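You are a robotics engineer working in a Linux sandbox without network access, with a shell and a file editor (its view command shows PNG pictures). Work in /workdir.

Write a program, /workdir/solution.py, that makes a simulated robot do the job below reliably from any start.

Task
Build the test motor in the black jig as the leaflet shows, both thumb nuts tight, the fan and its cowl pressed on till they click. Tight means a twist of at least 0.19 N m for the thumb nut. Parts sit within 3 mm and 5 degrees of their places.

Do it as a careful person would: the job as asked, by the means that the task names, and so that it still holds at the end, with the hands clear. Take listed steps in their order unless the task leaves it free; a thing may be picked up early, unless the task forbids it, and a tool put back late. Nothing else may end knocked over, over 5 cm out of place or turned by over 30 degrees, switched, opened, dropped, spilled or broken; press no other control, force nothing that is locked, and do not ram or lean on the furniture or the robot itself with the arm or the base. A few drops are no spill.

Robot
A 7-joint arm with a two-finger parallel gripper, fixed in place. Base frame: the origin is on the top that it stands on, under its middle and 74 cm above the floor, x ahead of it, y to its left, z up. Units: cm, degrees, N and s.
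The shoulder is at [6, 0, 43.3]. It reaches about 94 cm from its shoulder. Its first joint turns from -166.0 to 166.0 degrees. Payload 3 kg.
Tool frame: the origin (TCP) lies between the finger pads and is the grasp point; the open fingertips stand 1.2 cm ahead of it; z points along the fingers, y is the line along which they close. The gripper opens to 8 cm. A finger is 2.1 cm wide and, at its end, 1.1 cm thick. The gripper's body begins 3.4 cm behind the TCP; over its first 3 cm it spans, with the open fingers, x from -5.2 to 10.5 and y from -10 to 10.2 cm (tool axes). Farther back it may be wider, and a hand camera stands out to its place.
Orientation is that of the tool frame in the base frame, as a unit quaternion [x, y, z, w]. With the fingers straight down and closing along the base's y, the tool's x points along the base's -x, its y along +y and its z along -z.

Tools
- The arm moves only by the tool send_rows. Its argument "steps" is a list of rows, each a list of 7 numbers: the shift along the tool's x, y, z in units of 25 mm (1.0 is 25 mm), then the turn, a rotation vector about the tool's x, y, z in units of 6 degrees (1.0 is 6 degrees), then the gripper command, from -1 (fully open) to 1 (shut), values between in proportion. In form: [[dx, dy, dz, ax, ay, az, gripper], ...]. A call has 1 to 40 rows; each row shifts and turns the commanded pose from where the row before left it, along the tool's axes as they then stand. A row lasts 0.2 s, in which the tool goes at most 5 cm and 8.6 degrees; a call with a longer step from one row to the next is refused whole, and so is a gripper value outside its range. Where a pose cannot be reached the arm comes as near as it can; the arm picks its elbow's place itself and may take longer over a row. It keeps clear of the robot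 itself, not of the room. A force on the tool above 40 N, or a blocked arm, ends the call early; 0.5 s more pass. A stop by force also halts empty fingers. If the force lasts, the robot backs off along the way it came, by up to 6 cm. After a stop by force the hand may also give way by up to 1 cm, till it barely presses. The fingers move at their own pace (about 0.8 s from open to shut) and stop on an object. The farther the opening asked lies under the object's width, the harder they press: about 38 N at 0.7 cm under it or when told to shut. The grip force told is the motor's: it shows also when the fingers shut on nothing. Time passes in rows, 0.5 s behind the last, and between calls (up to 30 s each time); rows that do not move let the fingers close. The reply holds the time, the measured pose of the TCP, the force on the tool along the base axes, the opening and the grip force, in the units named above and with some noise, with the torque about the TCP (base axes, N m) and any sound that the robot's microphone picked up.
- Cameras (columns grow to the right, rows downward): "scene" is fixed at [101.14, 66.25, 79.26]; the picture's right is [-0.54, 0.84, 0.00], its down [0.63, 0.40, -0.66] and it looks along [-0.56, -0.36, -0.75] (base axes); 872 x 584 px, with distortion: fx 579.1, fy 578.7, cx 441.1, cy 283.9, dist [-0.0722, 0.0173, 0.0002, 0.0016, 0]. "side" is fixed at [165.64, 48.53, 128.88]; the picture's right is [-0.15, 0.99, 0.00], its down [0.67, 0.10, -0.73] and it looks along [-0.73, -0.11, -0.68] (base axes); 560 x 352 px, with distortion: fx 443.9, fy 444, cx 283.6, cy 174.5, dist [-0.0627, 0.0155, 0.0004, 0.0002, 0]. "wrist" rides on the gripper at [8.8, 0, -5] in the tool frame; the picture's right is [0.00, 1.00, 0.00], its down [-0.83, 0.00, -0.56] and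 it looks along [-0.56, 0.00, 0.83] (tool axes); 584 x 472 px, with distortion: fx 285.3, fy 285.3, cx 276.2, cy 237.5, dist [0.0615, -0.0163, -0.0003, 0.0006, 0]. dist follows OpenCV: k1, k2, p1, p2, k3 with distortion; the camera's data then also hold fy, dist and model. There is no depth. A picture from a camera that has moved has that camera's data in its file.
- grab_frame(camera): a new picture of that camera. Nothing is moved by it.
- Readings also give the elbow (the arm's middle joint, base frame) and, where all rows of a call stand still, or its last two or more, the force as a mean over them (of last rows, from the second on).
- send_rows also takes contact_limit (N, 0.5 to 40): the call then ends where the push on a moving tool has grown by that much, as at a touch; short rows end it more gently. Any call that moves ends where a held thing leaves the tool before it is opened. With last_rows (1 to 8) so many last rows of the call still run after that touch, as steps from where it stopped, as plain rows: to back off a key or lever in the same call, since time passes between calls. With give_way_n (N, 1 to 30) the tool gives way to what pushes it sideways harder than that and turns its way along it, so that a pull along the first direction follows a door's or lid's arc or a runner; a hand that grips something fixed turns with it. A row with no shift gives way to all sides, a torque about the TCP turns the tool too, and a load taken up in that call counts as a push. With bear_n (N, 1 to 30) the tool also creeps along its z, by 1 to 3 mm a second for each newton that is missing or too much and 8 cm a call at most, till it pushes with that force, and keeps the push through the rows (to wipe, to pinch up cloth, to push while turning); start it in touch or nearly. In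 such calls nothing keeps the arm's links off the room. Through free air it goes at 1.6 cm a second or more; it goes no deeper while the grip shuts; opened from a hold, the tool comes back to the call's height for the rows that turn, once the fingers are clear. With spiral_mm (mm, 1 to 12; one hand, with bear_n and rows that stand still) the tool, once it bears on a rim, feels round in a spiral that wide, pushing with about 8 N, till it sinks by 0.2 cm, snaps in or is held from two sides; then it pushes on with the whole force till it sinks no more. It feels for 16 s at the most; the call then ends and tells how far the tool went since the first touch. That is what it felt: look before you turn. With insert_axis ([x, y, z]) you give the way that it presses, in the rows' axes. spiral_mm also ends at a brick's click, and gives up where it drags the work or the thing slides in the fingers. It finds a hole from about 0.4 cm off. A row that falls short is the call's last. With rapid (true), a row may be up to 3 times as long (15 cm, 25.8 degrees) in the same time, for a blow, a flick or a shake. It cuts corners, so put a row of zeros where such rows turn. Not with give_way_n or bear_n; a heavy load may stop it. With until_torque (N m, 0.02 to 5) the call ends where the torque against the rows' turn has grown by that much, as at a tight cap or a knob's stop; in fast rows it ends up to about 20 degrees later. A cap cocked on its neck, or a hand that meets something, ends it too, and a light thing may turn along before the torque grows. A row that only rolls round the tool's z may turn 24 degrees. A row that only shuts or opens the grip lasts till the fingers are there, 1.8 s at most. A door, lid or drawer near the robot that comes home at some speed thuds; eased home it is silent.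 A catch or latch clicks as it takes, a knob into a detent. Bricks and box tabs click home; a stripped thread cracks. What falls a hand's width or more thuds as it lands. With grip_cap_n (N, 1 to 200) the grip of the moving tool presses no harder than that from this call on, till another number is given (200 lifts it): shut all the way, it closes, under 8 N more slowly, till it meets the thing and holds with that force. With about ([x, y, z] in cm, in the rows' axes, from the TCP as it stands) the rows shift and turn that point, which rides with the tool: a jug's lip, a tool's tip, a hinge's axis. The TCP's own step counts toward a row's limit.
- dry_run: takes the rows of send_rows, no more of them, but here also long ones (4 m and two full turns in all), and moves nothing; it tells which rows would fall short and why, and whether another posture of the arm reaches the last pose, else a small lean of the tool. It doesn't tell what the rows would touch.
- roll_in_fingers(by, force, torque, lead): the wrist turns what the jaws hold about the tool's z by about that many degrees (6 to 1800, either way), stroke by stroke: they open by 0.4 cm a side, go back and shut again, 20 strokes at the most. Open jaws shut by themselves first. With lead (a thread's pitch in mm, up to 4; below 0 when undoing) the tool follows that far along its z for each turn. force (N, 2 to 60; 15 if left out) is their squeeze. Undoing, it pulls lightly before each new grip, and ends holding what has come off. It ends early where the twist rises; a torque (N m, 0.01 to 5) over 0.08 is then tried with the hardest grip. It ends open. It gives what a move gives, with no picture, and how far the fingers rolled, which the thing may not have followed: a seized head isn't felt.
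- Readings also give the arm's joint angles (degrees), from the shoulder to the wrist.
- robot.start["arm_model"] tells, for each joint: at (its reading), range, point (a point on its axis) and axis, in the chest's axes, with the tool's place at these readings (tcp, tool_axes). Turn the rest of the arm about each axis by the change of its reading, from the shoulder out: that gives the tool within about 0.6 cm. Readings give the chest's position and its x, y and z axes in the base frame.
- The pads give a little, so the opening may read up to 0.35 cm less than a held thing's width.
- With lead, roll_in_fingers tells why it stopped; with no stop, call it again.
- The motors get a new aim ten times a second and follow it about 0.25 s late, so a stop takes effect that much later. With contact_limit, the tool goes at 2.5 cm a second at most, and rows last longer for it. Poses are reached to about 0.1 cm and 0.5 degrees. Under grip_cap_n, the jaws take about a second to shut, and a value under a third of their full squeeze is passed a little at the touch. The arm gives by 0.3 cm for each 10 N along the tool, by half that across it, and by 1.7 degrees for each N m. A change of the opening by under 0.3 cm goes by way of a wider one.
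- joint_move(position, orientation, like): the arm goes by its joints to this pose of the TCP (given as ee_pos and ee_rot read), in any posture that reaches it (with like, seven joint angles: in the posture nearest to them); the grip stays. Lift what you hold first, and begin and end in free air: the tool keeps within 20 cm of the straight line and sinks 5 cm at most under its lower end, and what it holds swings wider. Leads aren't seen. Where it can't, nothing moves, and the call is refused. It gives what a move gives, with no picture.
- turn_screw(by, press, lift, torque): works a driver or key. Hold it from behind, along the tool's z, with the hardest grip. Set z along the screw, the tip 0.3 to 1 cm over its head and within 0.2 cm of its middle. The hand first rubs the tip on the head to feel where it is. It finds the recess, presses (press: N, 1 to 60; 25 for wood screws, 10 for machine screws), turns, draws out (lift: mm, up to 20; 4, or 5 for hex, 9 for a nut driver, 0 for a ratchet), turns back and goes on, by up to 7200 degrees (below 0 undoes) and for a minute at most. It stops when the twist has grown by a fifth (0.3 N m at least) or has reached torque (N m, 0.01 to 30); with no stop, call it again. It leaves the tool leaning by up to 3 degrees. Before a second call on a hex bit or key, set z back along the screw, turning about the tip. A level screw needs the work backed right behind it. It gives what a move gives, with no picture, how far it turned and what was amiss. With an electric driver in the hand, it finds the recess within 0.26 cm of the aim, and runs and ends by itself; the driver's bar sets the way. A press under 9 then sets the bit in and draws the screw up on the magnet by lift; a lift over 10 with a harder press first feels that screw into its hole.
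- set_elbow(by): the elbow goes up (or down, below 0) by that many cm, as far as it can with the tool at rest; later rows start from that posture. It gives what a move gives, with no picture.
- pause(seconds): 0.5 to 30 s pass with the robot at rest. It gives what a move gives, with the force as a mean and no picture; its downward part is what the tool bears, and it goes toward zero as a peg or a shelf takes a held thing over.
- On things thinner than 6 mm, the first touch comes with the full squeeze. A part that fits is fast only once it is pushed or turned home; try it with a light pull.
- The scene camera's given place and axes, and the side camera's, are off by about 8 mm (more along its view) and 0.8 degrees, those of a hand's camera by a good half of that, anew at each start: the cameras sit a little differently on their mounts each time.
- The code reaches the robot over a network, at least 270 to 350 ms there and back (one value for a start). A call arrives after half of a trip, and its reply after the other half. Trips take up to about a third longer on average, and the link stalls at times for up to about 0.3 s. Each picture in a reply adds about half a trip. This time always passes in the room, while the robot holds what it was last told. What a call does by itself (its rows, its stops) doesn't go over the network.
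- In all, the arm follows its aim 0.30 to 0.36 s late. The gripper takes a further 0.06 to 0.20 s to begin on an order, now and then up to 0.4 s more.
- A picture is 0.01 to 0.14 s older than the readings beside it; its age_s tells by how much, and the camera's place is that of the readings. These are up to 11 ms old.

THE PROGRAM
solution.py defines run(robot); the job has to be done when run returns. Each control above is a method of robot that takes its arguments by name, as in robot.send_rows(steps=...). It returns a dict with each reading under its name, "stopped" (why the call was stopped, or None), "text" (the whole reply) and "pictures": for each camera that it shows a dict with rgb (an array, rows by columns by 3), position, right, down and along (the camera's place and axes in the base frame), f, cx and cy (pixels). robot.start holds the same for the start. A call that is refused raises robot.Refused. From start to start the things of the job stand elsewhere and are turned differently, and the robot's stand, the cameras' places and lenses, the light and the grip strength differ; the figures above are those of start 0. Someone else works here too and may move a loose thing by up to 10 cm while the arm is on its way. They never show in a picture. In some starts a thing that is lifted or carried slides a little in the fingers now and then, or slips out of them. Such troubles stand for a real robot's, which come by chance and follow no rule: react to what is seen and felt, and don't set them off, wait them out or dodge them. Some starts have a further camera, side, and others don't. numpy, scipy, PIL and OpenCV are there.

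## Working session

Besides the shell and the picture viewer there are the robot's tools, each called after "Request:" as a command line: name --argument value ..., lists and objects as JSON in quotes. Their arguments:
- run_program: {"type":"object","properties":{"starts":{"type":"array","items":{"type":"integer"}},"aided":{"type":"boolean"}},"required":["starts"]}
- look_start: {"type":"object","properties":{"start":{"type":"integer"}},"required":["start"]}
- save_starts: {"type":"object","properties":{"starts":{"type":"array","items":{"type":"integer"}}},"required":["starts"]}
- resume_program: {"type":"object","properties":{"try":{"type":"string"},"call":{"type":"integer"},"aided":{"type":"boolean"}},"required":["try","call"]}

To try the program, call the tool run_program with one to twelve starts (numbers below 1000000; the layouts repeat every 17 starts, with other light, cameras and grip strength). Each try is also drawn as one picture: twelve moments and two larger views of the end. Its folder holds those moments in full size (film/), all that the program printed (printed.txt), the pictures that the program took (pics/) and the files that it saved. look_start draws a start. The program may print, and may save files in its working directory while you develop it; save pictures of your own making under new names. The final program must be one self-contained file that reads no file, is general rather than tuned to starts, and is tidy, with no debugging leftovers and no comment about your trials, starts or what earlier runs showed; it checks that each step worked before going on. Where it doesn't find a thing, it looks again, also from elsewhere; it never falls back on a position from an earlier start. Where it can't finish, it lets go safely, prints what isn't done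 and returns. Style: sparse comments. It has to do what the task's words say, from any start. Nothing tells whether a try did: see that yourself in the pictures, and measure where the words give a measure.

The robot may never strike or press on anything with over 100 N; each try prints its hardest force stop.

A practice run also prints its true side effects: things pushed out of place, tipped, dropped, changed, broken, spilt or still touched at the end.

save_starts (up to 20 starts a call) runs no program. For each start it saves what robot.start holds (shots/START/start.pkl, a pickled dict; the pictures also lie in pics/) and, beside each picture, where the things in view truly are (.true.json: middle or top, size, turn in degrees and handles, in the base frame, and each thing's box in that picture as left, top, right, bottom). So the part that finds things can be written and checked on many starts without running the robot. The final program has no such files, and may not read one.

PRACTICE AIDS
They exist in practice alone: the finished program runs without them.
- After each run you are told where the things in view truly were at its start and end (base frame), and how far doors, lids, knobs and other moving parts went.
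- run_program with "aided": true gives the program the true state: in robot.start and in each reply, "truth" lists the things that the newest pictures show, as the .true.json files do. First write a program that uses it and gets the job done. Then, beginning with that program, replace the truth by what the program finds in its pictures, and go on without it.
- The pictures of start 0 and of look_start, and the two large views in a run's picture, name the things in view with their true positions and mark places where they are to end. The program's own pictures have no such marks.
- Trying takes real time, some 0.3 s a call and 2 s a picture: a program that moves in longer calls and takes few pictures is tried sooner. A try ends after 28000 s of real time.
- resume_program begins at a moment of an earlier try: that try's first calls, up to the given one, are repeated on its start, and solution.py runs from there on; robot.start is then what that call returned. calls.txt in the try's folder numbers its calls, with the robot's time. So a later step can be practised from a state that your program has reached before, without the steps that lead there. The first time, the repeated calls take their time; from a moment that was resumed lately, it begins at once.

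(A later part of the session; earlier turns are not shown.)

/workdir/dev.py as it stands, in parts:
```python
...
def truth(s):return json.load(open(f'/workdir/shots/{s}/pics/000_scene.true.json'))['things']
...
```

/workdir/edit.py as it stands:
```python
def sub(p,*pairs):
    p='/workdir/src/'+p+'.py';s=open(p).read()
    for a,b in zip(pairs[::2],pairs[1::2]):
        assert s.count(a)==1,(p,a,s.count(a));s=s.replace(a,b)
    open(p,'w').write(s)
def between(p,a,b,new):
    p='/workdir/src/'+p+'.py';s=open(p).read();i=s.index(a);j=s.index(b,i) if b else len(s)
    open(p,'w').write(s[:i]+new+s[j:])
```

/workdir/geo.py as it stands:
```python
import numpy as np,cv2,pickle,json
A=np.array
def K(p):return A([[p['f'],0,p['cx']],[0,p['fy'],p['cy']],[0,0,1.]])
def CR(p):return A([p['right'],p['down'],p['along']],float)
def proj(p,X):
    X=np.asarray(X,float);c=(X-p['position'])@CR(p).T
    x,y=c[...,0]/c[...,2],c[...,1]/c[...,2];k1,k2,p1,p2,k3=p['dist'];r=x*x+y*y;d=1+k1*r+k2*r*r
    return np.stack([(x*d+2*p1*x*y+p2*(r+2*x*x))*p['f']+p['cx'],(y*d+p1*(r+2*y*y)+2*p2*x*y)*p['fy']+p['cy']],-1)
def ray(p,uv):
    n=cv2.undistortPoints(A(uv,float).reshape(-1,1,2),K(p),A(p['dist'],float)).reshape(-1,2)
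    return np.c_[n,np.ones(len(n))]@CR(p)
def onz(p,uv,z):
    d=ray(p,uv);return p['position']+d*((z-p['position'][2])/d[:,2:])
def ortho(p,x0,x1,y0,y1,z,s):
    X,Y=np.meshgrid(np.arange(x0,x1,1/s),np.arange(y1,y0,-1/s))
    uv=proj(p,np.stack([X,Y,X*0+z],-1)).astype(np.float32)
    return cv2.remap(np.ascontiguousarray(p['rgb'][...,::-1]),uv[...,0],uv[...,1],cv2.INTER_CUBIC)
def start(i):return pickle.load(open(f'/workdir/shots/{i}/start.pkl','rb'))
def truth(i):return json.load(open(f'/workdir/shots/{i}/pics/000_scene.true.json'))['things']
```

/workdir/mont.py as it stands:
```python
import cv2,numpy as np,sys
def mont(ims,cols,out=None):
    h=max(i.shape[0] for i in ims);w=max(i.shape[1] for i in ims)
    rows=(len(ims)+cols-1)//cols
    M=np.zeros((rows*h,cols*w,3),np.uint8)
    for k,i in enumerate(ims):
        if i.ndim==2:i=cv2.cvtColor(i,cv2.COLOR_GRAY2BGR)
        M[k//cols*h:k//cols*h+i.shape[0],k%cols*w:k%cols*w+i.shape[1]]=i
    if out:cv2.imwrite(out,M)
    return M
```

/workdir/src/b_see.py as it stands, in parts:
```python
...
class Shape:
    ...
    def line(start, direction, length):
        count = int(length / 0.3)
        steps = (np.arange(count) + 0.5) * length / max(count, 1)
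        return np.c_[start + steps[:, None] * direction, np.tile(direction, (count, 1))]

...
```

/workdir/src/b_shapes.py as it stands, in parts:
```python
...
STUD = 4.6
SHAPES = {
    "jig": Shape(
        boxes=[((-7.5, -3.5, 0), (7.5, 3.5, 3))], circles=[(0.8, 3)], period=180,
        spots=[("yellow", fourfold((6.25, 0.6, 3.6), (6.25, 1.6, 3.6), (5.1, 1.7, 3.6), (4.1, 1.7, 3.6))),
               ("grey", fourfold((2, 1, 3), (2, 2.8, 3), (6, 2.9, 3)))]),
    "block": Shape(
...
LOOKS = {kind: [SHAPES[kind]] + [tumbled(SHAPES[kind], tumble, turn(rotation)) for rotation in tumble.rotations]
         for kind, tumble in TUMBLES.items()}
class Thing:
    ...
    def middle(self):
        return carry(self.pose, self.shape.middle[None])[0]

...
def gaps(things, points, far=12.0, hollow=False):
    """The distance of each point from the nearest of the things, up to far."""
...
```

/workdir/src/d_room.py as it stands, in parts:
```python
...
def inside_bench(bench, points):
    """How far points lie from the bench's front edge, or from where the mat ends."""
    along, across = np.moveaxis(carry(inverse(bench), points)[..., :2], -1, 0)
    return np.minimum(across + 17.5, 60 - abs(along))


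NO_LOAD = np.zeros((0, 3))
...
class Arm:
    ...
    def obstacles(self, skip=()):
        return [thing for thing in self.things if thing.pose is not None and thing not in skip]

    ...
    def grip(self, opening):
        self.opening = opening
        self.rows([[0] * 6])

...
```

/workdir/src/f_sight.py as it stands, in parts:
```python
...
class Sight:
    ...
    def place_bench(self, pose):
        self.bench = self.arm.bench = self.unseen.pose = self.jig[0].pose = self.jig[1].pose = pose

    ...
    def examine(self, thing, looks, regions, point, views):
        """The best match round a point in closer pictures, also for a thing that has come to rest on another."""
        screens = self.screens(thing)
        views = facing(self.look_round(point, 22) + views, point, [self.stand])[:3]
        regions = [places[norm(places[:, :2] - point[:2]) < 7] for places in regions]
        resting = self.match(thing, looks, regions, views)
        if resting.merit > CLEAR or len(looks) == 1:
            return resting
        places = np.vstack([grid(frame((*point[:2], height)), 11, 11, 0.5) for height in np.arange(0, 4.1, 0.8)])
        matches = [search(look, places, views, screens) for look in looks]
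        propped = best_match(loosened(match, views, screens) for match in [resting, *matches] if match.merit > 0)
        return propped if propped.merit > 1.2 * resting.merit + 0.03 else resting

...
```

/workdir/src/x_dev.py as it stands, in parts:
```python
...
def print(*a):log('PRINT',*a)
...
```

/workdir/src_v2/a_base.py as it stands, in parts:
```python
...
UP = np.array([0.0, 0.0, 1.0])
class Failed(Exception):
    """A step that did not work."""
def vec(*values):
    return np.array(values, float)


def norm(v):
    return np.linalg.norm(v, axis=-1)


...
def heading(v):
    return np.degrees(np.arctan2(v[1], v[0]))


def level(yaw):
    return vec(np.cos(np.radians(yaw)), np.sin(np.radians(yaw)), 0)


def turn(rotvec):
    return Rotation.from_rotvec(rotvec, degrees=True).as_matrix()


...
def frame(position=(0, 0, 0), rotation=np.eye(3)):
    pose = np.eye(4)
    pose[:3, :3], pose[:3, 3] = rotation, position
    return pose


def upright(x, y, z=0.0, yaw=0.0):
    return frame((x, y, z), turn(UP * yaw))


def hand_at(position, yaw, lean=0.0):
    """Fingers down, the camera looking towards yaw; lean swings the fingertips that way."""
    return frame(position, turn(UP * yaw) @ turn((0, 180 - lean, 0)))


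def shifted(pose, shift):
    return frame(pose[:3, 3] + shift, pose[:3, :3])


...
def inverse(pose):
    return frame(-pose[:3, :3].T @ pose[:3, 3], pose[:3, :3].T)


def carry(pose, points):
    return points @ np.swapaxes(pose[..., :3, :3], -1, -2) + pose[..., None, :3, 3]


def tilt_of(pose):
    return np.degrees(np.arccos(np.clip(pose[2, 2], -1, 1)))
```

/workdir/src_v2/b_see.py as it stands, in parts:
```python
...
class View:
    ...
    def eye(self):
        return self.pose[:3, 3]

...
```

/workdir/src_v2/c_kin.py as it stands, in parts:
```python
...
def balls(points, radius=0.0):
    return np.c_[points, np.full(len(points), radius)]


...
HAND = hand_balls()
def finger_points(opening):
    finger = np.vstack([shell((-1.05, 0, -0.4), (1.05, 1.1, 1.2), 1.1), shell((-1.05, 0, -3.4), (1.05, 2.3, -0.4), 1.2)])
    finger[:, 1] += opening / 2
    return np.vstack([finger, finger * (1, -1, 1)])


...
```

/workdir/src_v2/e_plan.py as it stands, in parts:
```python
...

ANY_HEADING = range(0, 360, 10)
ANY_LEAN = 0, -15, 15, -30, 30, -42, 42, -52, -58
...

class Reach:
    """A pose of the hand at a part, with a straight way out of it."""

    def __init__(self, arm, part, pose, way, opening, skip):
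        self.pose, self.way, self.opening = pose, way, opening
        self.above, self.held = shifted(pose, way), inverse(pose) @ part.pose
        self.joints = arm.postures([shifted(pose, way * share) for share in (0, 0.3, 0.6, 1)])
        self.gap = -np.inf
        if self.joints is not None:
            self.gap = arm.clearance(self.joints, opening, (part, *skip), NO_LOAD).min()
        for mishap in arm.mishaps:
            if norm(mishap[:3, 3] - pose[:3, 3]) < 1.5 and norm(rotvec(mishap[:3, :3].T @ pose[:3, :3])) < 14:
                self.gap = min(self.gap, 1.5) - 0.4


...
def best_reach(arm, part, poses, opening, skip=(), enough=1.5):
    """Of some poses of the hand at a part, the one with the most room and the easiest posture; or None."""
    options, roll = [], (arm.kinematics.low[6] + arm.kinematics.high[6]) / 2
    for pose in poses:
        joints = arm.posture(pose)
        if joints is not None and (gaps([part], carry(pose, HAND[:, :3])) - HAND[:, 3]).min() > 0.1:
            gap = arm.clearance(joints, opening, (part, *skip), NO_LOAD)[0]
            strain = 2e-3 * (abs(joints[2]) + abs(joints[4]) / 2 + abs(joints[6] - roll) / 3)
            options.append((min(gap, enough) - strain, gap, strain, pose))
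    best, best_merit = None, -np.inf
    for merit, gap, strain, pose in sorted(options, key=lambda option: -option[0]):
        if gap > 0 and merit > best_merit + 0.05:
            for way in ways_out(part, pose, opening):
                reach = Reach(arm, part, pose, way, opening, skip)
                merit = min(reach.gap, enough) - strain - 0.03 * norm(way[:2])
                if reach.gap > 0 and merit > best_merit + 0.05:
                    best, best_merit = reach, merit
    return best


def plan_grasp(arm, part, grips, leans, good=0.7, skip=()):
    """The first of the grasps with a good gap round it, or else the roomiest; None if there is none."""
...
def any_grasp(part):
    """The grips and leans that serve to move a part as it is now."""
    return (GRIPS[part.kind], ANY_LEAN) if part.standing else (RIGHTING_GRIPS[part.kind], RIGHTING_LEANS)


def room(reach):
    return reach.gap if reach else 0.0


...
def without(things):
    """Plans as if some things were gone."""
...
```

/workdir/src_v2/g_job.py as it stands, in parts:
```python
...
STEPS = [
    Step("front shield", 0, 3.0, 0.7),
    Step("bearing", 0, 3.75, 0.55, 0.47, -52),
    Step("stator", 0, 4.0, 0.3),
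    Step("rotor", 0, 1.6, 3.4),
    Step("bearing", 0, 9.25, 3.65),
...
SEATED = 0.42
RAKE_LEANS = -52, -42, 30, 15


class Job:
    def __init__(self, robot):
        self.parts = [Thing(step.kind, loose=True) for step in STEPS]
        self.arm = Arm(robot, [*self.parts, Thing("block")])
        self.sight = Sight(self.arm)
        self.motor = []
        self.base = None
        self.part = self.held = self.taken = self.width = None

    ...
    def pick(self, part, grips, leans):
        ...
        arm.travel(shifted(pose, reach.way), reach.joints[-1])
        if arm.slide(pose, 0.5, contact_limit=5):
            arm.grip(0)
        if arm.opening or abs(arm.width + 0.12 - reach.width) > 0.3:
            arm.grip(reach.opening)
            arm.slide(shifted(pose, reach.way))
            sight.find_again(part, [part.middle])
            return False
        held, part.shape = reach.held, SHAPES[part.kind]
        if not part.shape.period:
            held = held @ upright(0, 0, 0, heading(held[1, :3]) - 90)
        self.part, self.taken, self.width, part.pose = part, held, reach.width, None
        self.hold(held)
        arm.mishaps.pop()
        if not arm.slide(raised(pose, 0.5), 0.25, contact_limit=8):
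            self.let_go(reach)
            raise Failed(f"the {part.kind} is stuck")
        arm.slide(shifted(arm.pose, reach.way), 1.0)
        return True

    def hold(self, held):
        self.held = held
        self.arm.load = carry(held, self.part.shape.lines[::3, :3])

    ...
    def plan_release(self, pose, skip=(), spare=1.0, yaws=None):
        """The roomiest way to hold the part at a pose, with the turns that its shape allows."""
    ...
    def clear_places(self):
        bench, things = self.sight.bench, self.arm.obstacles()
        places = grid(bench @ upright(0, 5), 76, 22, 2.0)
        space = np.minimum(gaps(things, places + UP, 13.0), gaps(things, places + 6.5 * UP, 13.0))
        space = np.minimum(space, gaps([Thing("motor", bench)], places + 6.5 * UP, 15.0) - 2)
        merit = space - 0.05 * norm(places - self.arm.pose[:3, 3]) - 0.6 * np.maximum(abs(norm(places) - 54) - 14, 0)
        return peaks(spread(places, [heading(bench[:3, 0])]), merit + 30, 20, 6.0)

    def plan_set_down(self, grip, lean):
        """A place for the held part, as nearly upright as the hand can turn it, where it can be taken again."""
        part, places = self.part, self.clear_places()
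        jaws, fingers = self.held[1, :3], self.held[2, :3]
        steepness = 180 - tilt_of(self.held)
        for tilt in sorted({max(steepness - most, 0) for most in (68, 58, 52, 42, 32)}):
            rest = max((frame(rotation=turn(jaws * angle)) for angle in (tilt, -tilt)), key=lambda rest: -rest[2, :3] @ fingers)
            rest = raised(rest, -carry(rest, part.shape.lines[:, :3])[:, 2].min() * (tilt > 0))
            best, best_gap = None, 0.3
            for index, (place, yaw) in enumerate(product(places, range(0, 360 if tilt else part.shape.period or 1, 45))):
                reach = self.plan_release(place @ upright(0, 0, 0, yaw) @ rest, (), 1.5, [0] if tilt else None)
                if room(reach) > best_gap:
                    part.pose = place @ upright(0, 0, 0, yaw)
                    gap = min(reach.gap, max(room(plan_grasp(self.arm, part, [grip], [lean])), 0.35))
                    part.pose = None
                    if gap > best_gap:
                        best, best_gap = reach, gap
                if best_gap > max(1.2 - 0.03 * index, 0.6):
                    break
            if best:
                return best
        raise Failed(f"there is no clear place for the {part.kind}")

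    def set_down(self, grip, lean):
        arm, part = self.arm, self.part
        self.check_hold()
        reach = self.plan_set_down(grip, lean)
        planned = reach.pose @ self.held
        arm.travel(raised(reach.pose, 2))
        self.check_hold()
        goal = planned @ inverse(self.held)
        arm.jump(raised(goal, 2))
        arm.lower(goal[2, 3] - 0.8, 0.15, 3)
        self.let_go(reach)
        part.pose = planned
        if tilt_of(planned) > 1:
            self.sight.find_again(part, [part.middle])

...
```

```bash
cd /workdir && cat src/x_dev.py dev.py bench.py drop.py plans.py summ.sh t22.py; cat edit.py; ls runs | tail -50
```

```text
import pickle,builtins,os,re,time,traceback,functools
np.set_printoptions(precision=2,suppress=True,linewidth=200)
_log=open('log.txt','w') if os.path.basename(os.getcwd())!='workdir' else None
_D=dict(n=0,truth=[],job=None,depth=0,t=time.time())
def log(*a):builtins.print(' '*_D['depth']+' '.join(str(x) for x in a),file=_log,flush=True)
_NAME={'front shield':'front end shield','bearing':'ball bearing','stator':'wound stator','rotor':'motor rotor','housing':'housing ring','rear shield':'rear end shield','nut':'thumb nut','fan':'cooling fan','cowl':'fan cowl'}
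def _true(kind,c):
    T=[t for t in _D['truth'] if t['name']==_NAME.get(kind)]
    if not T:return '-'
    t=min(T,key=lambda t:norm(vec(*t['centre'])-c));return f"true-est {vec(*t['centre'])-c} foot {t.get('foot_top_z')} tilt {t.get('tilt')} yaw {t['yaw']}"
def _p(P):return 'None' if P is None else f'{P[:3,3]} yaw {heading(P[:3,0]):.1f} tilt {tilt_of(P):.1f}'
def _d(A,B):
    D=inverse(A)@B;return f'{D[:3,3]} {rotvec(D[:3,:3]).round(1)}'
class _Robot:
    def __init__(self,r):self.r=r;self.start=r.start;self.Refused=r.Refused;self.calls=0
    def __getattr__(self,name):
        def call(**k):
            try:d=getattr(self.r,name)(**k)
            except self.Refused as e:log('!! refused',name,e,_D['job'].arm.joints.round(),vec(*k.get('like',[])).round(),k.get('position'));raise
            self.calls+=1
            if name=='grab_frame':_D['truth']=d.get('truth') or [];_D['pic']=d['pictures'][k['camera']];return d
            extra=[l[:260] for l in d['text'].split('\n') if not re.match('clock|ee_|contact_f|mean f|torque|grip|joint|elbow|chest|stopped|pict|$',l)]
            pass
            opts={a:b for a,b in k.items() if a not in('steps','position','orientation','like','insert_axis')}
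            if extra or d['stopped'] or name=='roll_in_fingers' or 'bear_n' in k or 'until_torque' in k:log(f"#{self.calls} {d['clock']:.0f}s",name,*opts.values(),vec(*d['ee_pos']),'F',vec(*d['contact_force']),*(['T',d['torque'][2],'J',vec(*d['joint angles'])[[2,4,5,6]].round()] if 'torque' in str(k) else []),'w',d['grip_width'],re.sub('the force on the tool changed by.*|; the commanded.*','',d['stopped'] or '')[:110],*extra)
            return d
        return call
def _wrap(cls,name,before=None,after=None):
    f=getattr(cls,name)
    @functools.wraps(f)
    def g(self,*a,**k):
        if before:log(f"[{name}] #{_D['robot'].calls}",before(self,*a,**k));_D['depth']+=1
        try:r=f(self,*a,**k)
        except Failed as e:
            if before:log('!!',name,type(e).__name__,e)
            raise
        finally:_D['depth']-=bool(before)
        if after:
            m=after(self,r,*a,**k)
            if m:log(name,m)
        return r
    setattr(cls,name,g)
def _snapped(self,v,camera='wrist'):
    _D['n']+=1;v.n=_D['n'];job=_D['job']
    pickle.dump(dict(pic=_D['pic'],pose=self.arm.pose,joints=self.arm.joints,mount=self.mount,w=self.arm.width,truth=_D['truth'],camera=camera,held=job.part and (job.part.kind,job.held),things=[(t.kind,t.pose,t.loose) for t in self.things]),open(f'v{v.n:03d}.pkl','wb'))
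_wrap(Sight,'snap',after=_snapped)
_wrap(Sight,'calibrate',after=lambda s,r,v:f'{_p(s.bench)} mount {s.mount[:3,3]} views {len(v)}')
_wrap(Sight,'explore',lambda s:'',lambda s,r:f'leaflet {_p(inverse(s.bench)@s.leaflet.pose)} '+' '.join(f'{t.kind}{t.pose[:2,3].round(1)}' for t in s.things if t.loose and t.pose is not None))
def _rec(s,r,p,v):
    if r[0]<.15 or norm(r[1][:3,3]-p.pose[:3,3])>.25 or p is _D.get('target'):return f'v{v.n} {p.kind} merit {r[0]:.2f} moved {r[1][:2,3]-p.pose[:2,3]} '+_true(p.kind,carry(r[1],UP[None]*p.shape.height/2)[0])
_wrap(Sight,'recognise',after=_rec)
_wrap(Sight,'find_again',lambda s,p,*a,**k:p.kind,lambda s,r,p,*a,**k:_p(p.pose)+' '+_true(p.kind,p.middle))
_wrap(Sight,'in_hand',after=lambda s,r,p,h,*a:f"v{_D['n']} sup {r[1]:.2f} change(tool) {(r[0]-h)[:3,3]} {rotvec(r[0][:3,:3]@h[:3,:3].T).round(1)} w {s.arm.width} est yaw {heading((s.arm.pose@r[0])[:3,0]):.0f} tilt {tilt_of(s.arm.pose@r[0]):.0f} "+_true(p.kind,carry(s.arm.pose@r[0],UP[None]*p.shape.height/2)[0]))
def _pick(s,p,g,l):_D['target']=p;return f'{p.kind} {_p(p.pose)} leans {len(l)}'
_wrap(Job,'pick',_pick,lambda s,r,*a:f'{r} w {s.arm.width} lean {180-tilt_of(s.arm.pose):.0f}')
for _n in('set_down','mount','fetch','tighten','unscrew','rake','bring_out','prepare','inspect'):
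    if hasattr(Job,_n):_wrap(Job,_n,lambda s,*a,**k:' '.join(str(getattr(x,'kind',x if type(x) in(str,int) else ''))for x in a)+f" {time.time()-_D['t']:.0f}s real")
_fit=fit
def fit(shape,pose,views,slack,*a,**k):
    r=_fit(shape,pose,views,slack,*a,**k)
    if traceback.extract_stack(limit=2)[0].name in('inspect','in_seat'):
        kind=[n for n in SHAPES if SHAPES[n] is shape][0];log(f'v{views[0].n} fit sup {r[1]:.2f}',(r[0]-pose)[:3,3],f'tilt {tilt_of(r[0]):.1f}',_true(kind,carry(r[0],UP[None]*shape.height/2)[0]))
    return r
_wrap(Job,'insert',after=lambda s,r,st,g,*a:f'{r} height {s.arm.measured[2,3]-g[2,3]:.2f} off {s.arm.measured[:2,3]-g[:2,3]}')
def print(*a):log('PRINT',*a)
_search=search
def search(shape,*a,**k):
    r=_search(shape,*a,**k)
    if 'hunt' in[f.name for f in traceback.extract_stack(limit=7)] and r[0]>.03:log(f'search v{_D["n"]} merit {r[0]:.2f}',_p(r[1]))
    return r
_wrap(Sight,'examine',after=lambda s,r,t,*a:f'{t.kind} v{_D["n"]} merit {r.merit:.2f} {_p(r.pose)}')
_add=Job.persist
def _persist(self,action,*a):
    pickle.dump(dict(things=[(t.kind,t.pose,t.loose,t.shape.rest) for t in self.arm.things],motor=[self.parts.index(p) for p in self.motor],mount=self.sight.mount,bench=self.sight.bench,base=self.base,pose=self.arm.pose,opening=self.arm.opening,model={k:v for k,v in self.arm.robot.start.items() if k in('arm_model','chest position')}),open(f'state{_D["robot"].calls}.pkl','wb'))
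    if a and a[0].kind==_D.get('stop'):raise Failed('stopped for development')
    return _add(self,action,*a)
Job.persist=_persist
_init=Job.__init__
def _new(self,robot):_D['job']=self;_init(self,robot)
Job.__init__=_new
_run=run
def run(robot):
    _D['robot']=_Robot(robot)
    try:_run(_D['robot'])
    except Exception:log(traceback.format_exc());raise
    log('END',_D['robot'].calls,'calls',f"{time.time()-_D['t']:.0f}s real")
import pickle,glob,json,time,os
for _f in ('a_base','b_see','b_shapes','b_fit','b_find','c_kin','d_room','e_plan','f_sight','g_job'):exec(open(f'/workdir/src/{_f}.py').read())
from mont import mont
np.set_printoptions(precision=3,suppress=True,linewidth=170)
NOM=frame((8.6,0,-5.07),np.array([[0,1,0],[-.8266,0,-.5628],[-.5628,0,.8266]]).T)
def nudge(T,x):return T@frame(x[:3],turn(x[3:6]))
def loadv(f,mount=NOM):
    d=pickle.load(open(f,'rb'));v=View(d['pic']);v.hand=d['pose'];v.given=v.pose;v.pose=v.hand@mount;v.truth=d.get('truth');v.name=os.path.basename(f)[:-4]
    for s in(1,-1):
        F=finger_points(d['w']);F=F[F[:,1]*s>0];F=np.vstack([F,F-(0,0,2)])
        cv2.fillConvexPoly(v.free,cv2.convexHull(v.project(carry(v.hand,F)).astype(np.int32)),0)
    v.free=cv2.erode(v.free,np.ones((13,13)))
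    return v
def over(v,P,size=420,c=None,r=None):
    u=v.project(P)
    if c is None: c=(u.max(0)+u.min(0))/2;r=(u.max(0)-u.min(0)).max()/2*1.15
    s=size/2/r
    im=cv2.warpAffine(np.ascontiguousarray(v.rgb[...,::-1]),np.array([[-s,0,size/2+s*c[0]],[0,-s,size/2+s*c[1]]]),(size,size),flags=cv2.INTER_CUBIC)
    im=(255*(im/255)**.7).astype(np.uint8)
    for w in (c-u)*s+size/2: cv2.circle(im,(int(w[0]*16),int(w[1]*16)),14,(255,0,255),-1,cv2.LINE_AA,4)
    return im

def rundir(s):return glob.glob(f'/workdir/runs/01[67]_start{s}')[0]
def truth(s):return json.load(open(f'/workdir/shots/{s}/pics/000_scene.true.json'))['things']
NAMES=['front shield','bearing','stator','rotor','bearing','housing','rear shield','nut','nut','fan','cowl']
LAY=[s for s in range(17) if s!=15]
def bench(s,J):
    c=np.array([t['centre'] for t in truth(s)[:11]]);return J@upright(0,0,0,180*(carry(inverse(J),c)[:,1].mean()<0))

LONG={'front shield':'front end shield','bearing':'ball bearing','stator':'wound stator','rotor':'motor rotor','housing':'housing ring','rear shield':'rear end shield','nut':'thumb nut','fan':'cooling fan','cowl':'fan cowl'}
def loadr(run,n):
    f=f'/workdir/runs/{run}/v{n:03d}.pkl';d=pickle.load(open(f,'rb'))
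    v=loadv(f,d['mount']) if d['camera']=='wrist' else View(d['pic']);v.d=d;v.truth=d['truth'];v.things=[Thing(*t) for t in d['things']];v.name=f'{run}/{n}'
    return v
def truepose(v,kind,near):
    t=min([t for t in v.truth if t['name']==LONG[kind]],key=lambda t:norm(vec(*t['centre'])-near))
    return upright(*t['centre'][:2],(t['foot_top_z'][0]+t['centre'][2]-SHAPES[kind].height/2)/2,t['yaw'])
def outl(v,kind,P,size=420,**k):
    S=SHAPES[kind];return over(v,carry(P,S.outline(carry(inverse(P),v.eye[None])[0])[:,:3]),size,**k)
def jobfrom(run,n):
    import geo
    v=loadr(run,n)
    class R:pass
    r=R();r.start={**geo.start(0),**pickle.load(open('/workdir/armstart.pkl','rb'))}
    j=Job(r);a=j.arm;a.things[:]=v.things;j.parts=v.things[:11];B=[t for t in v.things if t.kind=='jig'][0].pose
    j.sight.jig=[t for t in v.things if t.kind.startswith('jig')];j.sight.unseen=[t for t in v.things if t.kind=='unseen'][0];j.sight.leaflet=[t for t in v.things if t.kind=='leaflet room'][0]
    j.sight.stand=[t for t in v.things if t.kind=='stand'][0];j.base=j.sight.bench=a.bench=B;j.sight.mount=v.d['mount'];a.pose=a.measured=v.d['pose'];a.joints=v.d.get('joints',a.posture(a.pose));a.width=v.d['w']
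    j.motor=sorted([p for p in j.parts if not p.loose],key=lambda p:p.kind!='front shield')
    if v.d['held']:j.part=[p for p in j.parts if p.pose is None][0];j.taken=v.d['held'][1];j.hold(j.taken);j.width=a.width
    return j,v
from dev import *
import sys
RUNS=sorted(d[5:] for d in glob.glob('runs/02[0126]_*'))
def survey(run):
    n=1;ds=[]
    while True:
        d=pickle.load(open(f'runs/{run}/v{n:03d}.pkl','rb'))
        T={t[0]:t[1] for t in d['things']}
        if T['unseen'] is None and T['jig'] is not None:break
        if d['camera']=='wrist':ds.append(n)
        n+=1
    job,v=jobfrom(run,n);s=int(run.split('start')[1])%17
    views=[loadv(f'/workdir/runs/{run}/v{k:03d}.pkl',d['mount']) for k in ds]
    block=[t for t in job.arm.things if t.kind=='block'][0]
    true=[upright(*t['centre'][:2],0,t['yaw']) for t in truth(s)[:11]]
    return job,views,true,block
def _drop(job,kind,lean,h):
    arm=job.arm
    job.persist(job.fetch,kind,GRIPS[kind][0],0);part=job.part
    B=job.base;places=grid(B@upright(0,8),70,14,2.0);sp=gaps(arm.obstacles(),places+UP,25.0)-.8*np.maximum(abs(norm(places)-56)-12,0)
    c=places[sp.argmax()]
    for yaw in heading(B[:3,0])+vec(0,180,90,270,45,225):
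        P=hand_at(c+UP*(h+GRIPS[kind][0].z),yaw,0)
        P=frame(P[:3,3],P[:3,:3]@turn(lean))
        q=arm.posture(P)
        if q is not None and arm.clearance(q)[0]>1:break
    arm.travel(P);arm.load=NO_LOAD;job.part=None;arm.opening=8;arm.rows([[0]*6]*8)
    log('DROPPED',kind,lean,h,'at',c)
    part.pose=None
    try:
        job.sight.find_again(part,[c],job.ledges(part))
        for _ in range(4):
            if part.standing:break
            job.persist(job.bring_out,part,GRIPS[kind][0],0)
        job.sight.review(job.sight.look_at(part.middle,28),part)
        log('RESULT',kind,_p(part.pose),_true(kind,part.middle))
    except Failed as e:
        log('RESULT',kind,'FAILED',e)
        if job.part:arm.load=NO_LOAD;arm.lower(0,.5,3);arm.grip(8);job.part=None
        if part.pose is None:job.parts.remove(part);arm.things.remove(part)
def _build(self):
    self.sight.explore();self.base=self.sight.bench
    key=round(self.base[1,3])
    for a in PLANS.get(key,PLANS[0]):
        try:_drop(self,*a)
        except Failed as e:log('RESULT',a,'SETUP FAILED',e)
Job.build=_build
_persist0=Job.persist
def _persist1(self,action,*a):
    for left in(1,0):
        try:self.tidy();return action(*a)
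        except Failed as e:
            log('PRINT again',e)
            if not left:raise
Job.persist=_persist1
K=['rotor','front shield','stator','housing','bearing','rear shield','fan','cowl','nut']
PLANS={0:[(k,(0,0,0),12) for k in K], 31:[(k,(0,0,0),12) for k in K], 16:[(k,(0,55,0),5) for k in K], 4:[(k,(50,0,0),6) for k in K], -1:[(k,(0,-30,0),12) for k in K]}
#!/bin/bash
# one line per start: inserts, troubles
for d in runs/$1_start*; do echo -n "${d#runs/}: "; grep -h "insert\|PRINT\|\[find_again\|\[unscrew\|\[rake\|thud\|crack\|refused j\|END\|Traceback" $d/log.txt | sed 's/ off .*//; s/ *insert True height / /; s/ *insert False height / F/; s/.*refused j.*/R/; s/.*\(thud\|crack\).*/\1/; s/\[find_again\] #/?/; s/PRINT Trying again://; s/ *[0-9]*s real//; s/  */ /g' | tr '\n' ';' | cut -c1-${2:-600}; echo; done
from dev import *
import geo,sys
cal=pickle.load(open('cal.pkl','rb'))
cal[15]=(upright(39.6,31.11,0,45),NOM)
class R:pass
def world(s):
    J=cal[s][0];B=bench(s,J)
    v=View(geo.start(s)['pictures']['scene'])
    Js=search(SHAPES['jig'],grid(J,10,10,.5),[v],count=1)[1];Bs=Js if Js[:3,0]@B[:3,0]>0 else Js@upright(0,0,0,180)
    L=search(SHAPES['leaflet'],grid(Bs@upright(0,27),60,22,.7),[v],count=2,yaws=heading(B[:3,0])+np.arange(-20,21,4))[1]
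    return B,B@inverse(Bs)@L
if not os.path.exists('worlds.pkl'):pickle.dump({s:world(s) for s in range(17)},open('worlds.pkl','wb'))
W=pickle.load(open('worlds.pkl','rb'))
def setup(s):
    B,L=W[s]
    parts=[Thing(n,upright(*t['centre'][:2],0,t['yaw']),True) for t,n in zip(truth(s),NAMES)]
    things=[Thing('stand',np.eye(4)),Thing('jig',B),Thing('jig fittings',B),Thing('block',B@upright(13,15.5)),Thing('leaflet room',L),Thing('wall',B)]+parts
    r=R();r.start={**geo.start(s),**pickle.load(open('armstart.pkl','rb'))};arm=Arm(r,things);arm.bench=B
    return arm,parts,B
SEATS=[(0,3),(0,3.75),(0,4),(0,1.6),(0,9.25),(0,4),(0,9.9),(4.6,11.2),(-4.6,11.2),(0,11.6),(0,11.2)]
if __name__=='__main__':
  for s in range(17):
    t0=time.time();arm,parts,B=setup(s);out=[]
    lf=[carry(inverse(W[s][1]@inverse(LEAFLET_LEAN)),vec(t['centre']))[0].round(1) for t in truth(s) if t['name']=='leaflet']
    for i,p in enumerate(parts):
        r=plan_grasp(arm,p,GRIPS[p.kind][:1],[-52*(i==1)]);txt='%.1f '%r.gap if r else '- '
        if not r or r.gap<.5:
            r=plan_grasp(arm,p,GRIPS[p.kind],ANY_LEAN);txt+='S%d:%.1f '%(180-tilt_of(r.pose),r.gap) if r else 'NONE '
        p.pose=B@upright(SEATS[i][0],0,SEATS[i][1])
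        r=best_reach(arm,p,[p.pose@g for g in hand_poses(GRIPS[p.kind][0],-52*(i==1))],GRIPS[p.kind][0][2]+.6,skip=parts[:1]*(i==1))
        out.append(p.kind[:3]+' '+(txt or 'NONE ')+(('>%.1f'%r.gap if i in(1,5) else '') if r else '>NONE'))
    print(s,' | '.join(out),'%.0fs'%(time.time()-t0))
def sub(p,*pairs):
    p='/workdir/src/'+p+'.py';s=open(p).read()
    for a,b in zip(pairs[::2],pairs[1::2]):
        assert s.count(a)==1,(p,a,s.count(a));s=s.replace(a,b)
    open(p,'w').write(s)
def between(p,a,b,new):
    p='/workdir/src/'+p+'.py';s=open(p).read();i=s.index(a);j=s.index(b,i) if b else len(s)
    open(p,'w').write(s[:i]+new+s[j:])
016_start4
016_start5
016_start6
016_start7
016_start8
017_start10
017_start11
017_start12
017_start13
017_start14
017_start16
017_start9
018_start10
018_start15
019_start1
019_start10
019_start15
019_start3
020_start0
020_start11
020_start12
020_start14
020_start5
020_start8
021_start1
021_start15
021_start2
021_start4
021_start6
021_start9
022_start19
022_start20
022_start24
022_start27
022_start30
022_start33
023_start24
024_start24
025_start1
025_start10
025_start3
025_start6
026_start34
026_start38
026_start39
026_start42
026_start45
026_start46
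026_start48
026_start50
```

View /workdir/start0/pics/000_scene.png

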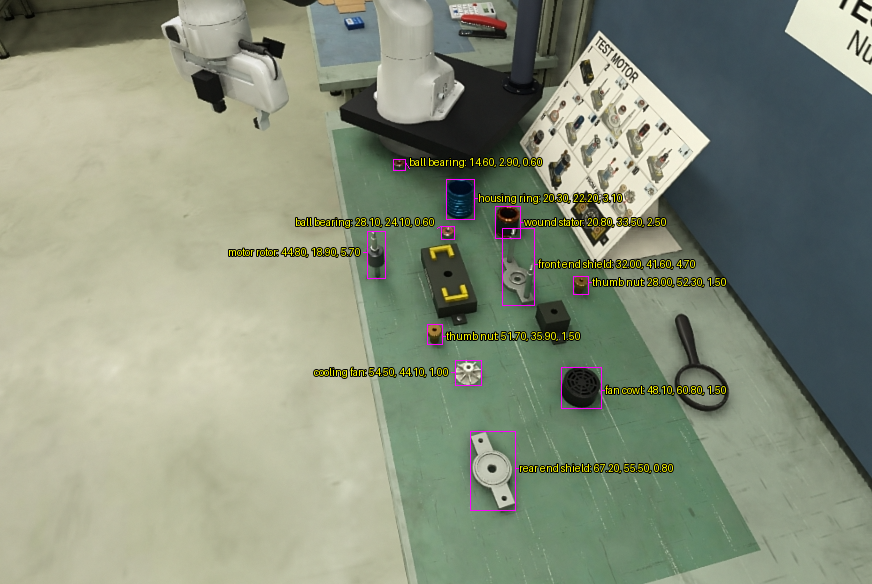

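```bash
cd /workdir && cp -r src src_v3 && cat > p1.py <<'EOF'
from edit import *
between('e_plan','ANY_HEADING = range','class Reach:','''ANY_HEADING, END_FACES = range(0, 360, 10), ()
ANY_LEAN = 0, -15, 15, -30, 30, -42, 42, -52, -58
RIGHTING_LEANS = -52, -58, -42, 30, 42, -30, 15, -15, 0
REVERSIBLE = "bearing", "stator", "housing"

# Where a part is gripped (x and z on it), its width there, the hand's headings against its long axis, the height that the
# fingertips stay over and how far off centre they are. The first grip is the one to mount it with; the others serve to move it.
Grip = namedtuple("Grip", "x z width headings floor aside", defaults=[0, 0])
EAR_GRIP = Grip(4.3, 1.4, 2.4, (0, 180))
GRIPS = {
    "front shield": [Grip(STUD, 7.1, 1.1, (90, 270)), Grip(STUD, 7.1, 1.1, (0, 45, 65, 115, 135, 180, 225, 245, 295, 315))],
    "bearing": [Grip(0, 1.45, 2.6, ANY_HEADING)],
    "stator": [Grip(0, 5.0, 4.6, ANY_HEADING)],
    "rotor": [Grip(0, 9.4, 1.0, ANY_HEADING)],
    "housing": [Grip(0, 6.5, 5.6, ANY_HEADING)],
    "rear shield": [Grip(0, 1.6, 5.7, (0, 180)), Grip(0, 1.6, 5.7, (20, 38, 142, 160, 200, 218, 322, 340)), EAR_GRIP],
    "nut": [Grip(0, 2.7, 2.5, ANY_HEADING)],
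    "fan": [Grip(0, 2.25, 1.6, ANY_HEADING, 0.8)],
    "cowl": [Grip(0, 2.3, 5.7, ANY_HEADING)],
}
RIGHTING_GRIPS = {
    "front shield": [Grip(STUD, 6.2, 1.1, ANY_HEADING), Grip(STUD, 4.0, 1.1, ANY_HEADING)],
    "bearing": [Grip(0, 0.9, 2.6, ANY_HEADING), Grip(0.5, 0.6, 1.2, END_FACES)],
    "stator": [Grip(0, 4.0, 4.6, ANY_HEADING), Grip(2.0, 2.5, 5.0, END_FACES)],
    "rotor": [Grip(0, 9.2, 1.0, ANY_HEADING), Grip(0, 6.0, 3.1, ANY_HEADING), Grip(0, 2.2, 1.0, ANY_HEADING),
              Grip(2.1, 5.4, 2.8, END_FACES)],
    "housing": [Grip(0, 5.6, 5.6, ANY_HEADING), Grip(2.6, 3.1, 6.2, END_FACES)],
    "rear shield": [EAR_GRIP, Grip(0, 0.8, 5.7, (0, 180))],
    "nut": [Grip(0, 2.6, 2.5, ANY_HEADING), Grip(0.4, 1.5, 3.0, END_FACES)],
    "fan": [Grip(0, 0.6, 4.2, ANY_HEADING)],
    "cowl": [Grip(0, 2.0, 5.7, ANY_HEADING), Grip(2.6, 1.5, 3.0, END_FACES)],
}


def end_over_end(shape):
    return frame(2 * shape.middle, turn((180, 0, 0)))


def jaw_lines(part, grip):
    """Points and level directions along which the jaws may close on a part, each with the way its top then points."""
    if grip.headings is END_FACES:
        point = carry(part.pose, vec((0, 0, grip.z)))[0] + UP * grip.x
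        lines = [(point, side * part.pose[:3, 2], UP) for side in (-1, 1)]
    else:
        poses = [part.pose] + [part.pose @ end_over_end(part.shape)] * (part.kind in REVERSIBLE and not part.standing)
        lines = [(carry(pose, vec((end, 0, grip.z)))[0], pose[:3, :3] @ level(angle + 90), pose[:3, 2])
                 for pose, end, angle in product(poses, {grip.x, -grip.x}, grip.headings)]
    return [line for line in lines if abs(line[1][2]) < (0.25 if grip.headings is END_FACES else 0.1)]


def hand_poses(part, grip, lean):
    """Poses of the hand at a part that keep its body clear of it; at a lying part, those that come from its top end."""
    if lean and (grip.aside or grip.headings is END_FACES):
        return []
    sin, cos = abs(np.sin(np.radians(lean))), np.cos(np.radians(lean))
    lowest = grip.floor + 1.2 * cos + 1.05 * sin + (0.35 if part.kind == "bearing" and lean else 0.22)
    back = grip.aside - np.sign(lean) * max(1.2 * sin - 1.05 * cos, 0)
    poses = []
    for point, jaws, top in jaw_lines(part, grip):
        yaw = heading(jaws) - 90
        pose = hand_at(vec(*point[:2], max(point[2], lowest)) + back * level(yaw), yaw, lean)
        inwards = grip is not EAR_GRIP or pose[:2, 2] @ (part.middle - point)[:2] > -0.1
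        if inwards and pose[:2, 2] @ top[:2] < 0.1:
            depths = [shifted(pose, -retreat * pose[:3, 2]) for retreat in ((0,) if part.standing else (0, 0.3, 0.55, 0.8))]
            poses += [pose for pose in depths if (gaps([part], carry(pose, HAND[:, :3])) - HAND[:, 3]).min() > 0.1][:1]
    return poses


''')
sub('e_plan','''        if joints is not None and (gaps([part], carry(pose, HAND[:, :3])) - HAND[:, 3]).min() > 0.1:
''','''        if joints is not None:
''',
'''    return (GRIPS[part.kind], ANY_LEAN) if part.standing else (RIGHTING_GRIPS[part.kind], RIGHTING_LEANS)
''','''    grips, leans = (GRIPS[part.kind], ANY_LEAN) if part.standing else (RIGHTING_GRIPS[part.kind], RIGHTING_LEANS)
    return grips + [grip._replace(aside=aside) for grip in grips for aside in (-0.55, 0.55)], leans
''')
between('g_job','    def plan_set_down','    def set_down','''    def rests(self):
        """Ways to put the held part down at the origin: upright, else so that it falls upright, else lying."""
        part, body = self.part, np.vstack([HAND, balls(finger_points(self.width))])
        turns = [hand_at(UP, 0, lean)[:3, :3] @ self.held[:3, :3] for lean in range(-80, 81, 4)]
        last = -np.inf
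        for rotation in [np.eye(3)] + sorted(turns, key=tilt_of):
            tilt = tilt_of(rotation)
            rest = frame(-UP * (part.shape.lines[:, :3] @ rotation[2]).min() * (tilt > 0), rotation)
            low = (carry(rest @ inverse(self.held), body[:, :3])[:, 2] - body[:, 3]).min()
            if low > 0.15 and tilt > last + 7 and not TIPPING[part.kind] < tilt < min(self.lain - 8, 85):
                last = tilt
                yield rest

    def plan_set_down(self, grip, lean):
        """A place for the held part, as nearly upright as the hand can turn it, where it can be taken again."""
        part, places = self.part, self.clear_places()
        for rest in self.rests():
            tilt, best, best_gap = tilt_of(rest), None, 0.3
            for index, (place, yaw) in enumerate(product(places, range(0, 360 if tilt else part.shape.period or 1, 45))):
                spot = place @ upright(0, 0, 0, yaw)
                reach = self.plan_release(spot @ rest, (), 1.5, [0] if tilt else None)
                if room(reach) > best_gap:
                    stays = tilt > TIPPING[part.kind]
                    part.pose = spot @ rest if stays else spot
                    again = plan_grasp(self.arm, part, *((RIGHTING_GRIPS[part.kind][:1], (-52, 30)) if stays else ([grip], [lean])))
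                    part.pose = None
                    if min(reach.gap, max(room(again), 0.35)) > best_gap:
                        best, best_gap = reach, min(reach.gap, max(room(again), 0.35))
                if best_gap > max(1.2 - 0.03 * index, 0.6):
                    break
            if best:
                return best
        raise Failed(f"there is no clear place for the {part.kind}")

''')
sub('g_job','''RAKE_LEANS = -52, -42, 30, 15
''','''RAKE_LEANS = -52, -42, 30, 15
# The tilt from which a part that is let go still falls upright.
TIPPING = {"front shield": 30, "bearing": 50, "stator": 30, "rotor": 1, "housing": 30, "rear shield": 60, "nut": 12, "fan": 62, "cowl": 42}
''','''self.part = self.held = self.taken = self.width = None''','''self.part = self.held = self.taken = self.width = self.lain = None''',
'''        held, part.shape = reach.held, SHAPES[part.kind]
        if not part.shape.period:
            held = held @ upright(0, 0, 0, heading(held[1, :3]) - 90)
        self.part, self.taken, self.width, part.pose = part, held, reach.width, None
        self.hold(held)
''','''        self.take(part, reach)
''','''    def hold(self, held):
''','''    def take(self, part, reach):
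        held, part.shape = reach.held, SHAPES[part.kind]
        if part.kind in REVERSIBLE and held[2, 2] > 0:
            held = held @ end_over_end(part.shape)
        if not part.shape.period:
            held = held @ upright(0, 0, 0, heading(held[1, :3]) - 90)
        self.part, self.taken, self.width, self.lain, part.pose = part, held, reach.width, tilt_of(reach.pose @ held), None
        self.hold(held)

    def hold(self, held):
''')
sub('f_sight','''        if resting.merit > CLEAR or len(looks) == 1:''','''        if resting.merit > CLEAR * (1 if resting.shape is looks[0] else 1.4) or len(looks) == 1:''')
EOF
python3 p1.py && cat > t40.py <<'EOF'
# Monte-Carlo of righting plans
from dev import *
import geo,sys
W=pickle.load(open('worlds.pkl','rb'))
SEATS=[(s.x,s.z) for s in STEPS]
class R:pass
def setup(s,k):
    B,L=W[s]
    r=R();r.start={**geo.start(s),**pickle.load(open('armstart.pkl','rb'))}
    j=Job(r);a=j.arm;j.sight.place_bench(B);j.sight.unseen.pose=None;j.sight.leaflet.pose=L;a.things.append(Thing('wall',B));j.base=B
    a.things[11].pose=B@upright(13,15.5)
    for i,(p,t) in enumerate(zip(j.parts,truth(s))):
        p.pose=upright(*t['centre'][:2],0,t['yaw'])
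        if i<k:p.pose=B@upright(SEATS[i][0],0,SEATS[i][1]);p.loose=False;j.motor.append(p)
    return j
def land(j,part,look,rng):
    start=part.pose[:3,3].copy();part.pose=None;B=j.base
    if start[0]<24 and -14<start[1]<28:start=carry(B,vec((-14,-4,0)))[0]
    obs=j.arm.obstacles()
    while True:
        c=start+(B[:3,3]-start)*rng.uniform(0,1)**1.3+level(rng.uniform(0,360))*rng.uniform(0,6);d=level(rng.uniform(0,360));yaw=rng.uniform(0,360)
        for step in np.arange(0,12,.1):
            P=upright(*(c+d*step)[:2],0,yaw)@look.rest
            if gaps(obs,carry(P,look.lines[:,:3])).min()>0.02 and gaps(obs,carry(P,look.middle[None]))[0]>.5:
                if inside_bench(B,carry(P,look.middle[None]))[0]>2:part.pose=P;part.shape=look;return step>0
                break
def settle(j,part,P):
    t=tilt_of(P)
    if t<=TIPPING[part.kind]+.1:look=LOOKS[part.kind][0]
    else:look=min(LOOKS[part.kind][1:],key=lambda l:norm(l.rest[2,:3]-P[2,:3]) if part.kind=='front shield' else abs(tilt_of(l.rest)-t))
    c=carry(P,look.middle[None])[0]
    yaw=heading(P[:3,0]) if look is LOOKS[part.kind][0] else heading(P[:3,2])-heading(look.rest[:3,2])
    part.pose=upright(*c[:2],0,yaw)@look.rest;part.shape=look
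def play(j,part):
    out=[];a=j.arm
    for n in range(5):
        if part.standing and room(plan_grasp(a,part,GRIPS[part.kind][:1],[0]))>.5:return True,out
        reach=plan_grasp(a,part,*any_grasp(part))
        if room(reach)<=.25:
            others=sorted((o for o in j.parts if o.loose and o is not part and o.pose is not None),key=lambda o:norm(o.middle-part.middle))
            for c in range(1,5):
                with without(others[:c]):f=room(plan_grasp(a,part,*any_grasp(part)))>.25
                if f:break
            if not f:return False,out+['nograsp']
            for o in others[:c]:o.pose=None
            out.append(f'clear{c}');continue
        a.pose=reach.above;j.take(part,reach)
        try:r=j.plan_set_down(GRIPS[part.kind][0],0)
        except Failed:return False,out+[f'noplace lean {180-tilt_of(reach.pose):.0f}']
        P=r.pose@j.held;sg=lambda H:(180-tilt_of(H))*np.sign(-H[2,0])
        out.append(f'{sg(reach.pose):.0f}/w{reach.width}>{sg(r.pose):.0f}/t{tilt_of(P):.0f}');j.part=None;a.load=NO_LOAD;settle(j,part,P)
    return False,out
if __name__=='__main__':
  N=int(sys.argv[1])
  for k in map(int,sys.argv[2:]):
    kind=STEPS[k].kind
    for li,look in enumerate(LOOKS[kind]):
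        ok=0;t0=time.time();msgs=[]
        for n in range(N):
            rng=np.random.default_rng(n*100+k);s=rng.integers(17);j=setup(s,k);part=j.parts[k];touch=land(j,part,look,rng);loc=carry(inverse(j.base),part.middle[None])[0]
            good,out=play(j,part);ok+=good
            if not good:msgs.append(f'   FAIL n{n} L{s} touch {touch} at {loc.round(1)} {out}')
            elif n<3:msgs.append(f'   {out}')
        print(kind,li,f'{ok}/{N}',f'{(time.time()-t0)/N:.1f}s');print('\n'.join(msgs),flush=True)
EOF
(python3 t40.py 12 0 2 3 6 > o1.txt 2>&1 &  python3 t40.py 12 4 5 7 9 10 > o2.txt 2>&1; wait); cat o1.txt o2.txt
```

```text
front shield 0 12/12 0.2s
   []
   []
   []
front shield 1 11/12 1.5s
   ['30/w1.1>-77/t0']
   ['15/w1.1>-80/t12']
   FAIL n2 L0 touch True at [1.2 9.  1.7] ['-15/w1.1>4/t88', '-15/w1.1>4/t88', '-15/w1.1>4/t88', '-15/w1.1>4/t88', '-15/w1.1>4/t88']
front shield 2 12/12 0.5s
   ['-42/w1.1>53/t0']
   ['15/w1.1>-80/t0']
   ['15/w1.1>-80/t0']
stator 0 12/12 0.7s
   []
   ['-15/w4.6>-15/t0']
   []
stator 1 12/12 1.5s
   ['-52/w4.6>38/t0']
   ['clear1', '-42/w4.6>44/t4']
   ['0/w5.0>-8/t90', '-52/w4.6>38/t0']
rotor 0 12/12 0.5s
   []
   []
   []
rotor 1 10/12 1.8s
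   ['0/w3.1>-8/t82', '15/w1.0>-75/t0']
   ['-52/w3.1>38/t0']
   ['-15/w1.0>75/t0']
   FAIL n10 L5 touch False at [ 6.7 16.2  1.5] ['15/w1.0>12/t87', '-42/w1.0>-36/t84', '-42/w1.0>-36/t84', '-42/w1.0>-36/t84', '-42/w1.0>-36/t84']
   FAIL n11 L7 touch True at [-4.9  5.4  1.5] ['nograsp']
rear shield 0 12/12 0.6s
   []
   ['0/w5.7>0/t0']
   ['-15/w2.4>-15/t0']
rear shield 1 11/12 1.0s
   ['-42/w5.7>52/t86', '-52/w2.4>68/t60']
   ['-52/w5.7>40/t88', '-42/w5.7>52/t86', '-52/w2.4>68/t60']
   ['-42/w2.4>52/t86', '-52/w2.4>68/t60']
   FAIL n9 L11 touch False at [20.3  3.7  0.8] ['nograsp']
bearing 0 10/12 3.6s
   []
   []
   []
   FAIL n3 L13 touch True at [-5.  -4.8  0.6] ['nograsp']
   FAIL n7 L11 touch True at [-4.2  4.8  0.6] ['nograsp']
bearing 1 9/12 1.3s
   ['0/w1.2>-52/t90', '30/w2.6>-28/t32']
   ['0/w1.2>-28/t90', '-52/w2.6>20/t18']
   FAIL n2 L12 touch True at [-11.4  -1.7   1.3] ['nograsp']
   FAIL n3 L13 touch True at [-4.8 -4.7  1.3] ['nograsp']
   FAIL n7 L11 touch True at [-4.   4.9  1.3] ['nograsp']
housing 0 12/12 0.5s
   []
   []
   ['0/w5.6>0/t0']
housing 1 12/12 1.3s
   ['0/w6.2>-72/t90', '-42/w5.6>48/t0']
   ['-58/w5.6>32/t0']
   ['-52/w5.6>38/t0']
nut 0 11/12 3.8s
   FAIL n0 L16 touch True at [ 8.8 -3.   1.5] ['nograsp']
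   ['15/w2.5>15/t0']
   ['0/w2.5>0/t0']
nut 1 5/12 1.3s
   FAIL n0 L16 touch True at [ 9.3 -3.2  1.1] ['nograsp']
   ['0/w3.0>0/t78', '-42/w2.5>36/t0']
   FAIL n2 L1 touch True at [-12.    2.5   1.1] ['nograsp']
   FAIL n3 L16 touch False at [5.  6.1 1.1] ['nograsp']
   FAIL n4 L3 touch False at [36.2 -1.4  1.1] ['nograsp']
   FAIL n7 L5 touch True at [-7.5 -4.1  1.1] ['nograsp']
   FAIL n8 L9 touch True at [12.3  0.8  1.1] ['nograsp']
   FAIL n10 L0 touch True at [0.3 5.3 1.1] ['nograsp']
nut 2 11/12 4.3s
   FAIL n0 L16 touch True at [ 8.8 -3.   1.5] ['nograsp']
   ['-52/w2.5>28/t100', '-42/w2.5>36/t0']
   ['-52/w2.5>28/t100', '-42/w2.5>36/t0']
fan 0 12/12 1.4s
   []
   ['30/w1.6>30/t0']
   ['15/w1.6>15/t0']
fan 1 5/12 1.0s
   ['-15/w4.2>32/t91', '-52/w4.2>36/t50']
   FAIL n1 L9 touch True at [2.7 4.8 1.3] ['nograsp']
   FAIL n2 L11 touch True at [-6.8 -4.9  1.3] ['nograsp']
   FAIL n3 L10 touch False at [34.3 16.2  1.3] ['nograsp']
   FAIL n4 L2 touch False at [-15.6  -3.3   1.3] ['-42/w4.2>8/t88', '-42/w4.2>8/t88', '-42/w4.2>8/t88', '-42/w4.2>8/t88', '-42/w4.2>8/t88']
   FAIL n7 L13 touch True at [-7.5  4.9  1.3] ['nograsp']
   FAIL n8 L6 touch True at [12.4  0.2  1.3] ['nograsp']
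   FAIL n9 L0 touch False at [14.7  2.5  1.3] ['nograsp']
fan 2 9/12 2.0s
   ['-52/w4.2>36/t92', '-52/w4.2>36/t50']
   ['30/w4.2>-56/t94', '-52/w4.2>36/t50']
   ['-52/w4.2>36/t92', '-52/w4.2>36/t50']
   FAIL n4 L2 touch False at [-15.6  -3.3   1. ] ['-52/w4.2>36/t92', '-42/w4.2>8/t88', '-42/w4.2>8/t88', '-42/w4.2>8/t88', '-42/w4.2>8/t88']
   FAIL n5 L16 touch False at [14.4 -8.4  1. ] ['-52/w4.2>36/t92', '-42/w4.2>8/t88', '-42/w4.2>8/t88', '-42/w4.2>8/t88', '-42/w4.2>8/t88']
   FAIL n7 L13 touch True at [-7.7  5.6  1. ] ['-52/w4.2>36/t92', '-42/w4.2>8/t88', '-42/w4.2>8/t88', '-42/w4.2>8/t88', '-42/w4.2>8/t88']
cowl 0 12/12 1.7s
   []
   []
   ['30/w5.7>30/t0']
cowl 1 11/12 1.5s
   ['30/w5.7>-56/t4']
   ['0/w3.0>-68/t90', '-52/w5.7>36/t2']
   FAIL n2 L4 touch True at [-1.8  6.7  2.8] ['nograsp']
cowl 2 12/12 2.2s
   ['-52/w5.7>40/t88', '30/w5.7>-56/t4']
   ['-52/w5.7>40/t88', '-52/w5.7>36/t2']
   ['-52/w5.7>40/t88', '-52/w5.7>36/t2']
```

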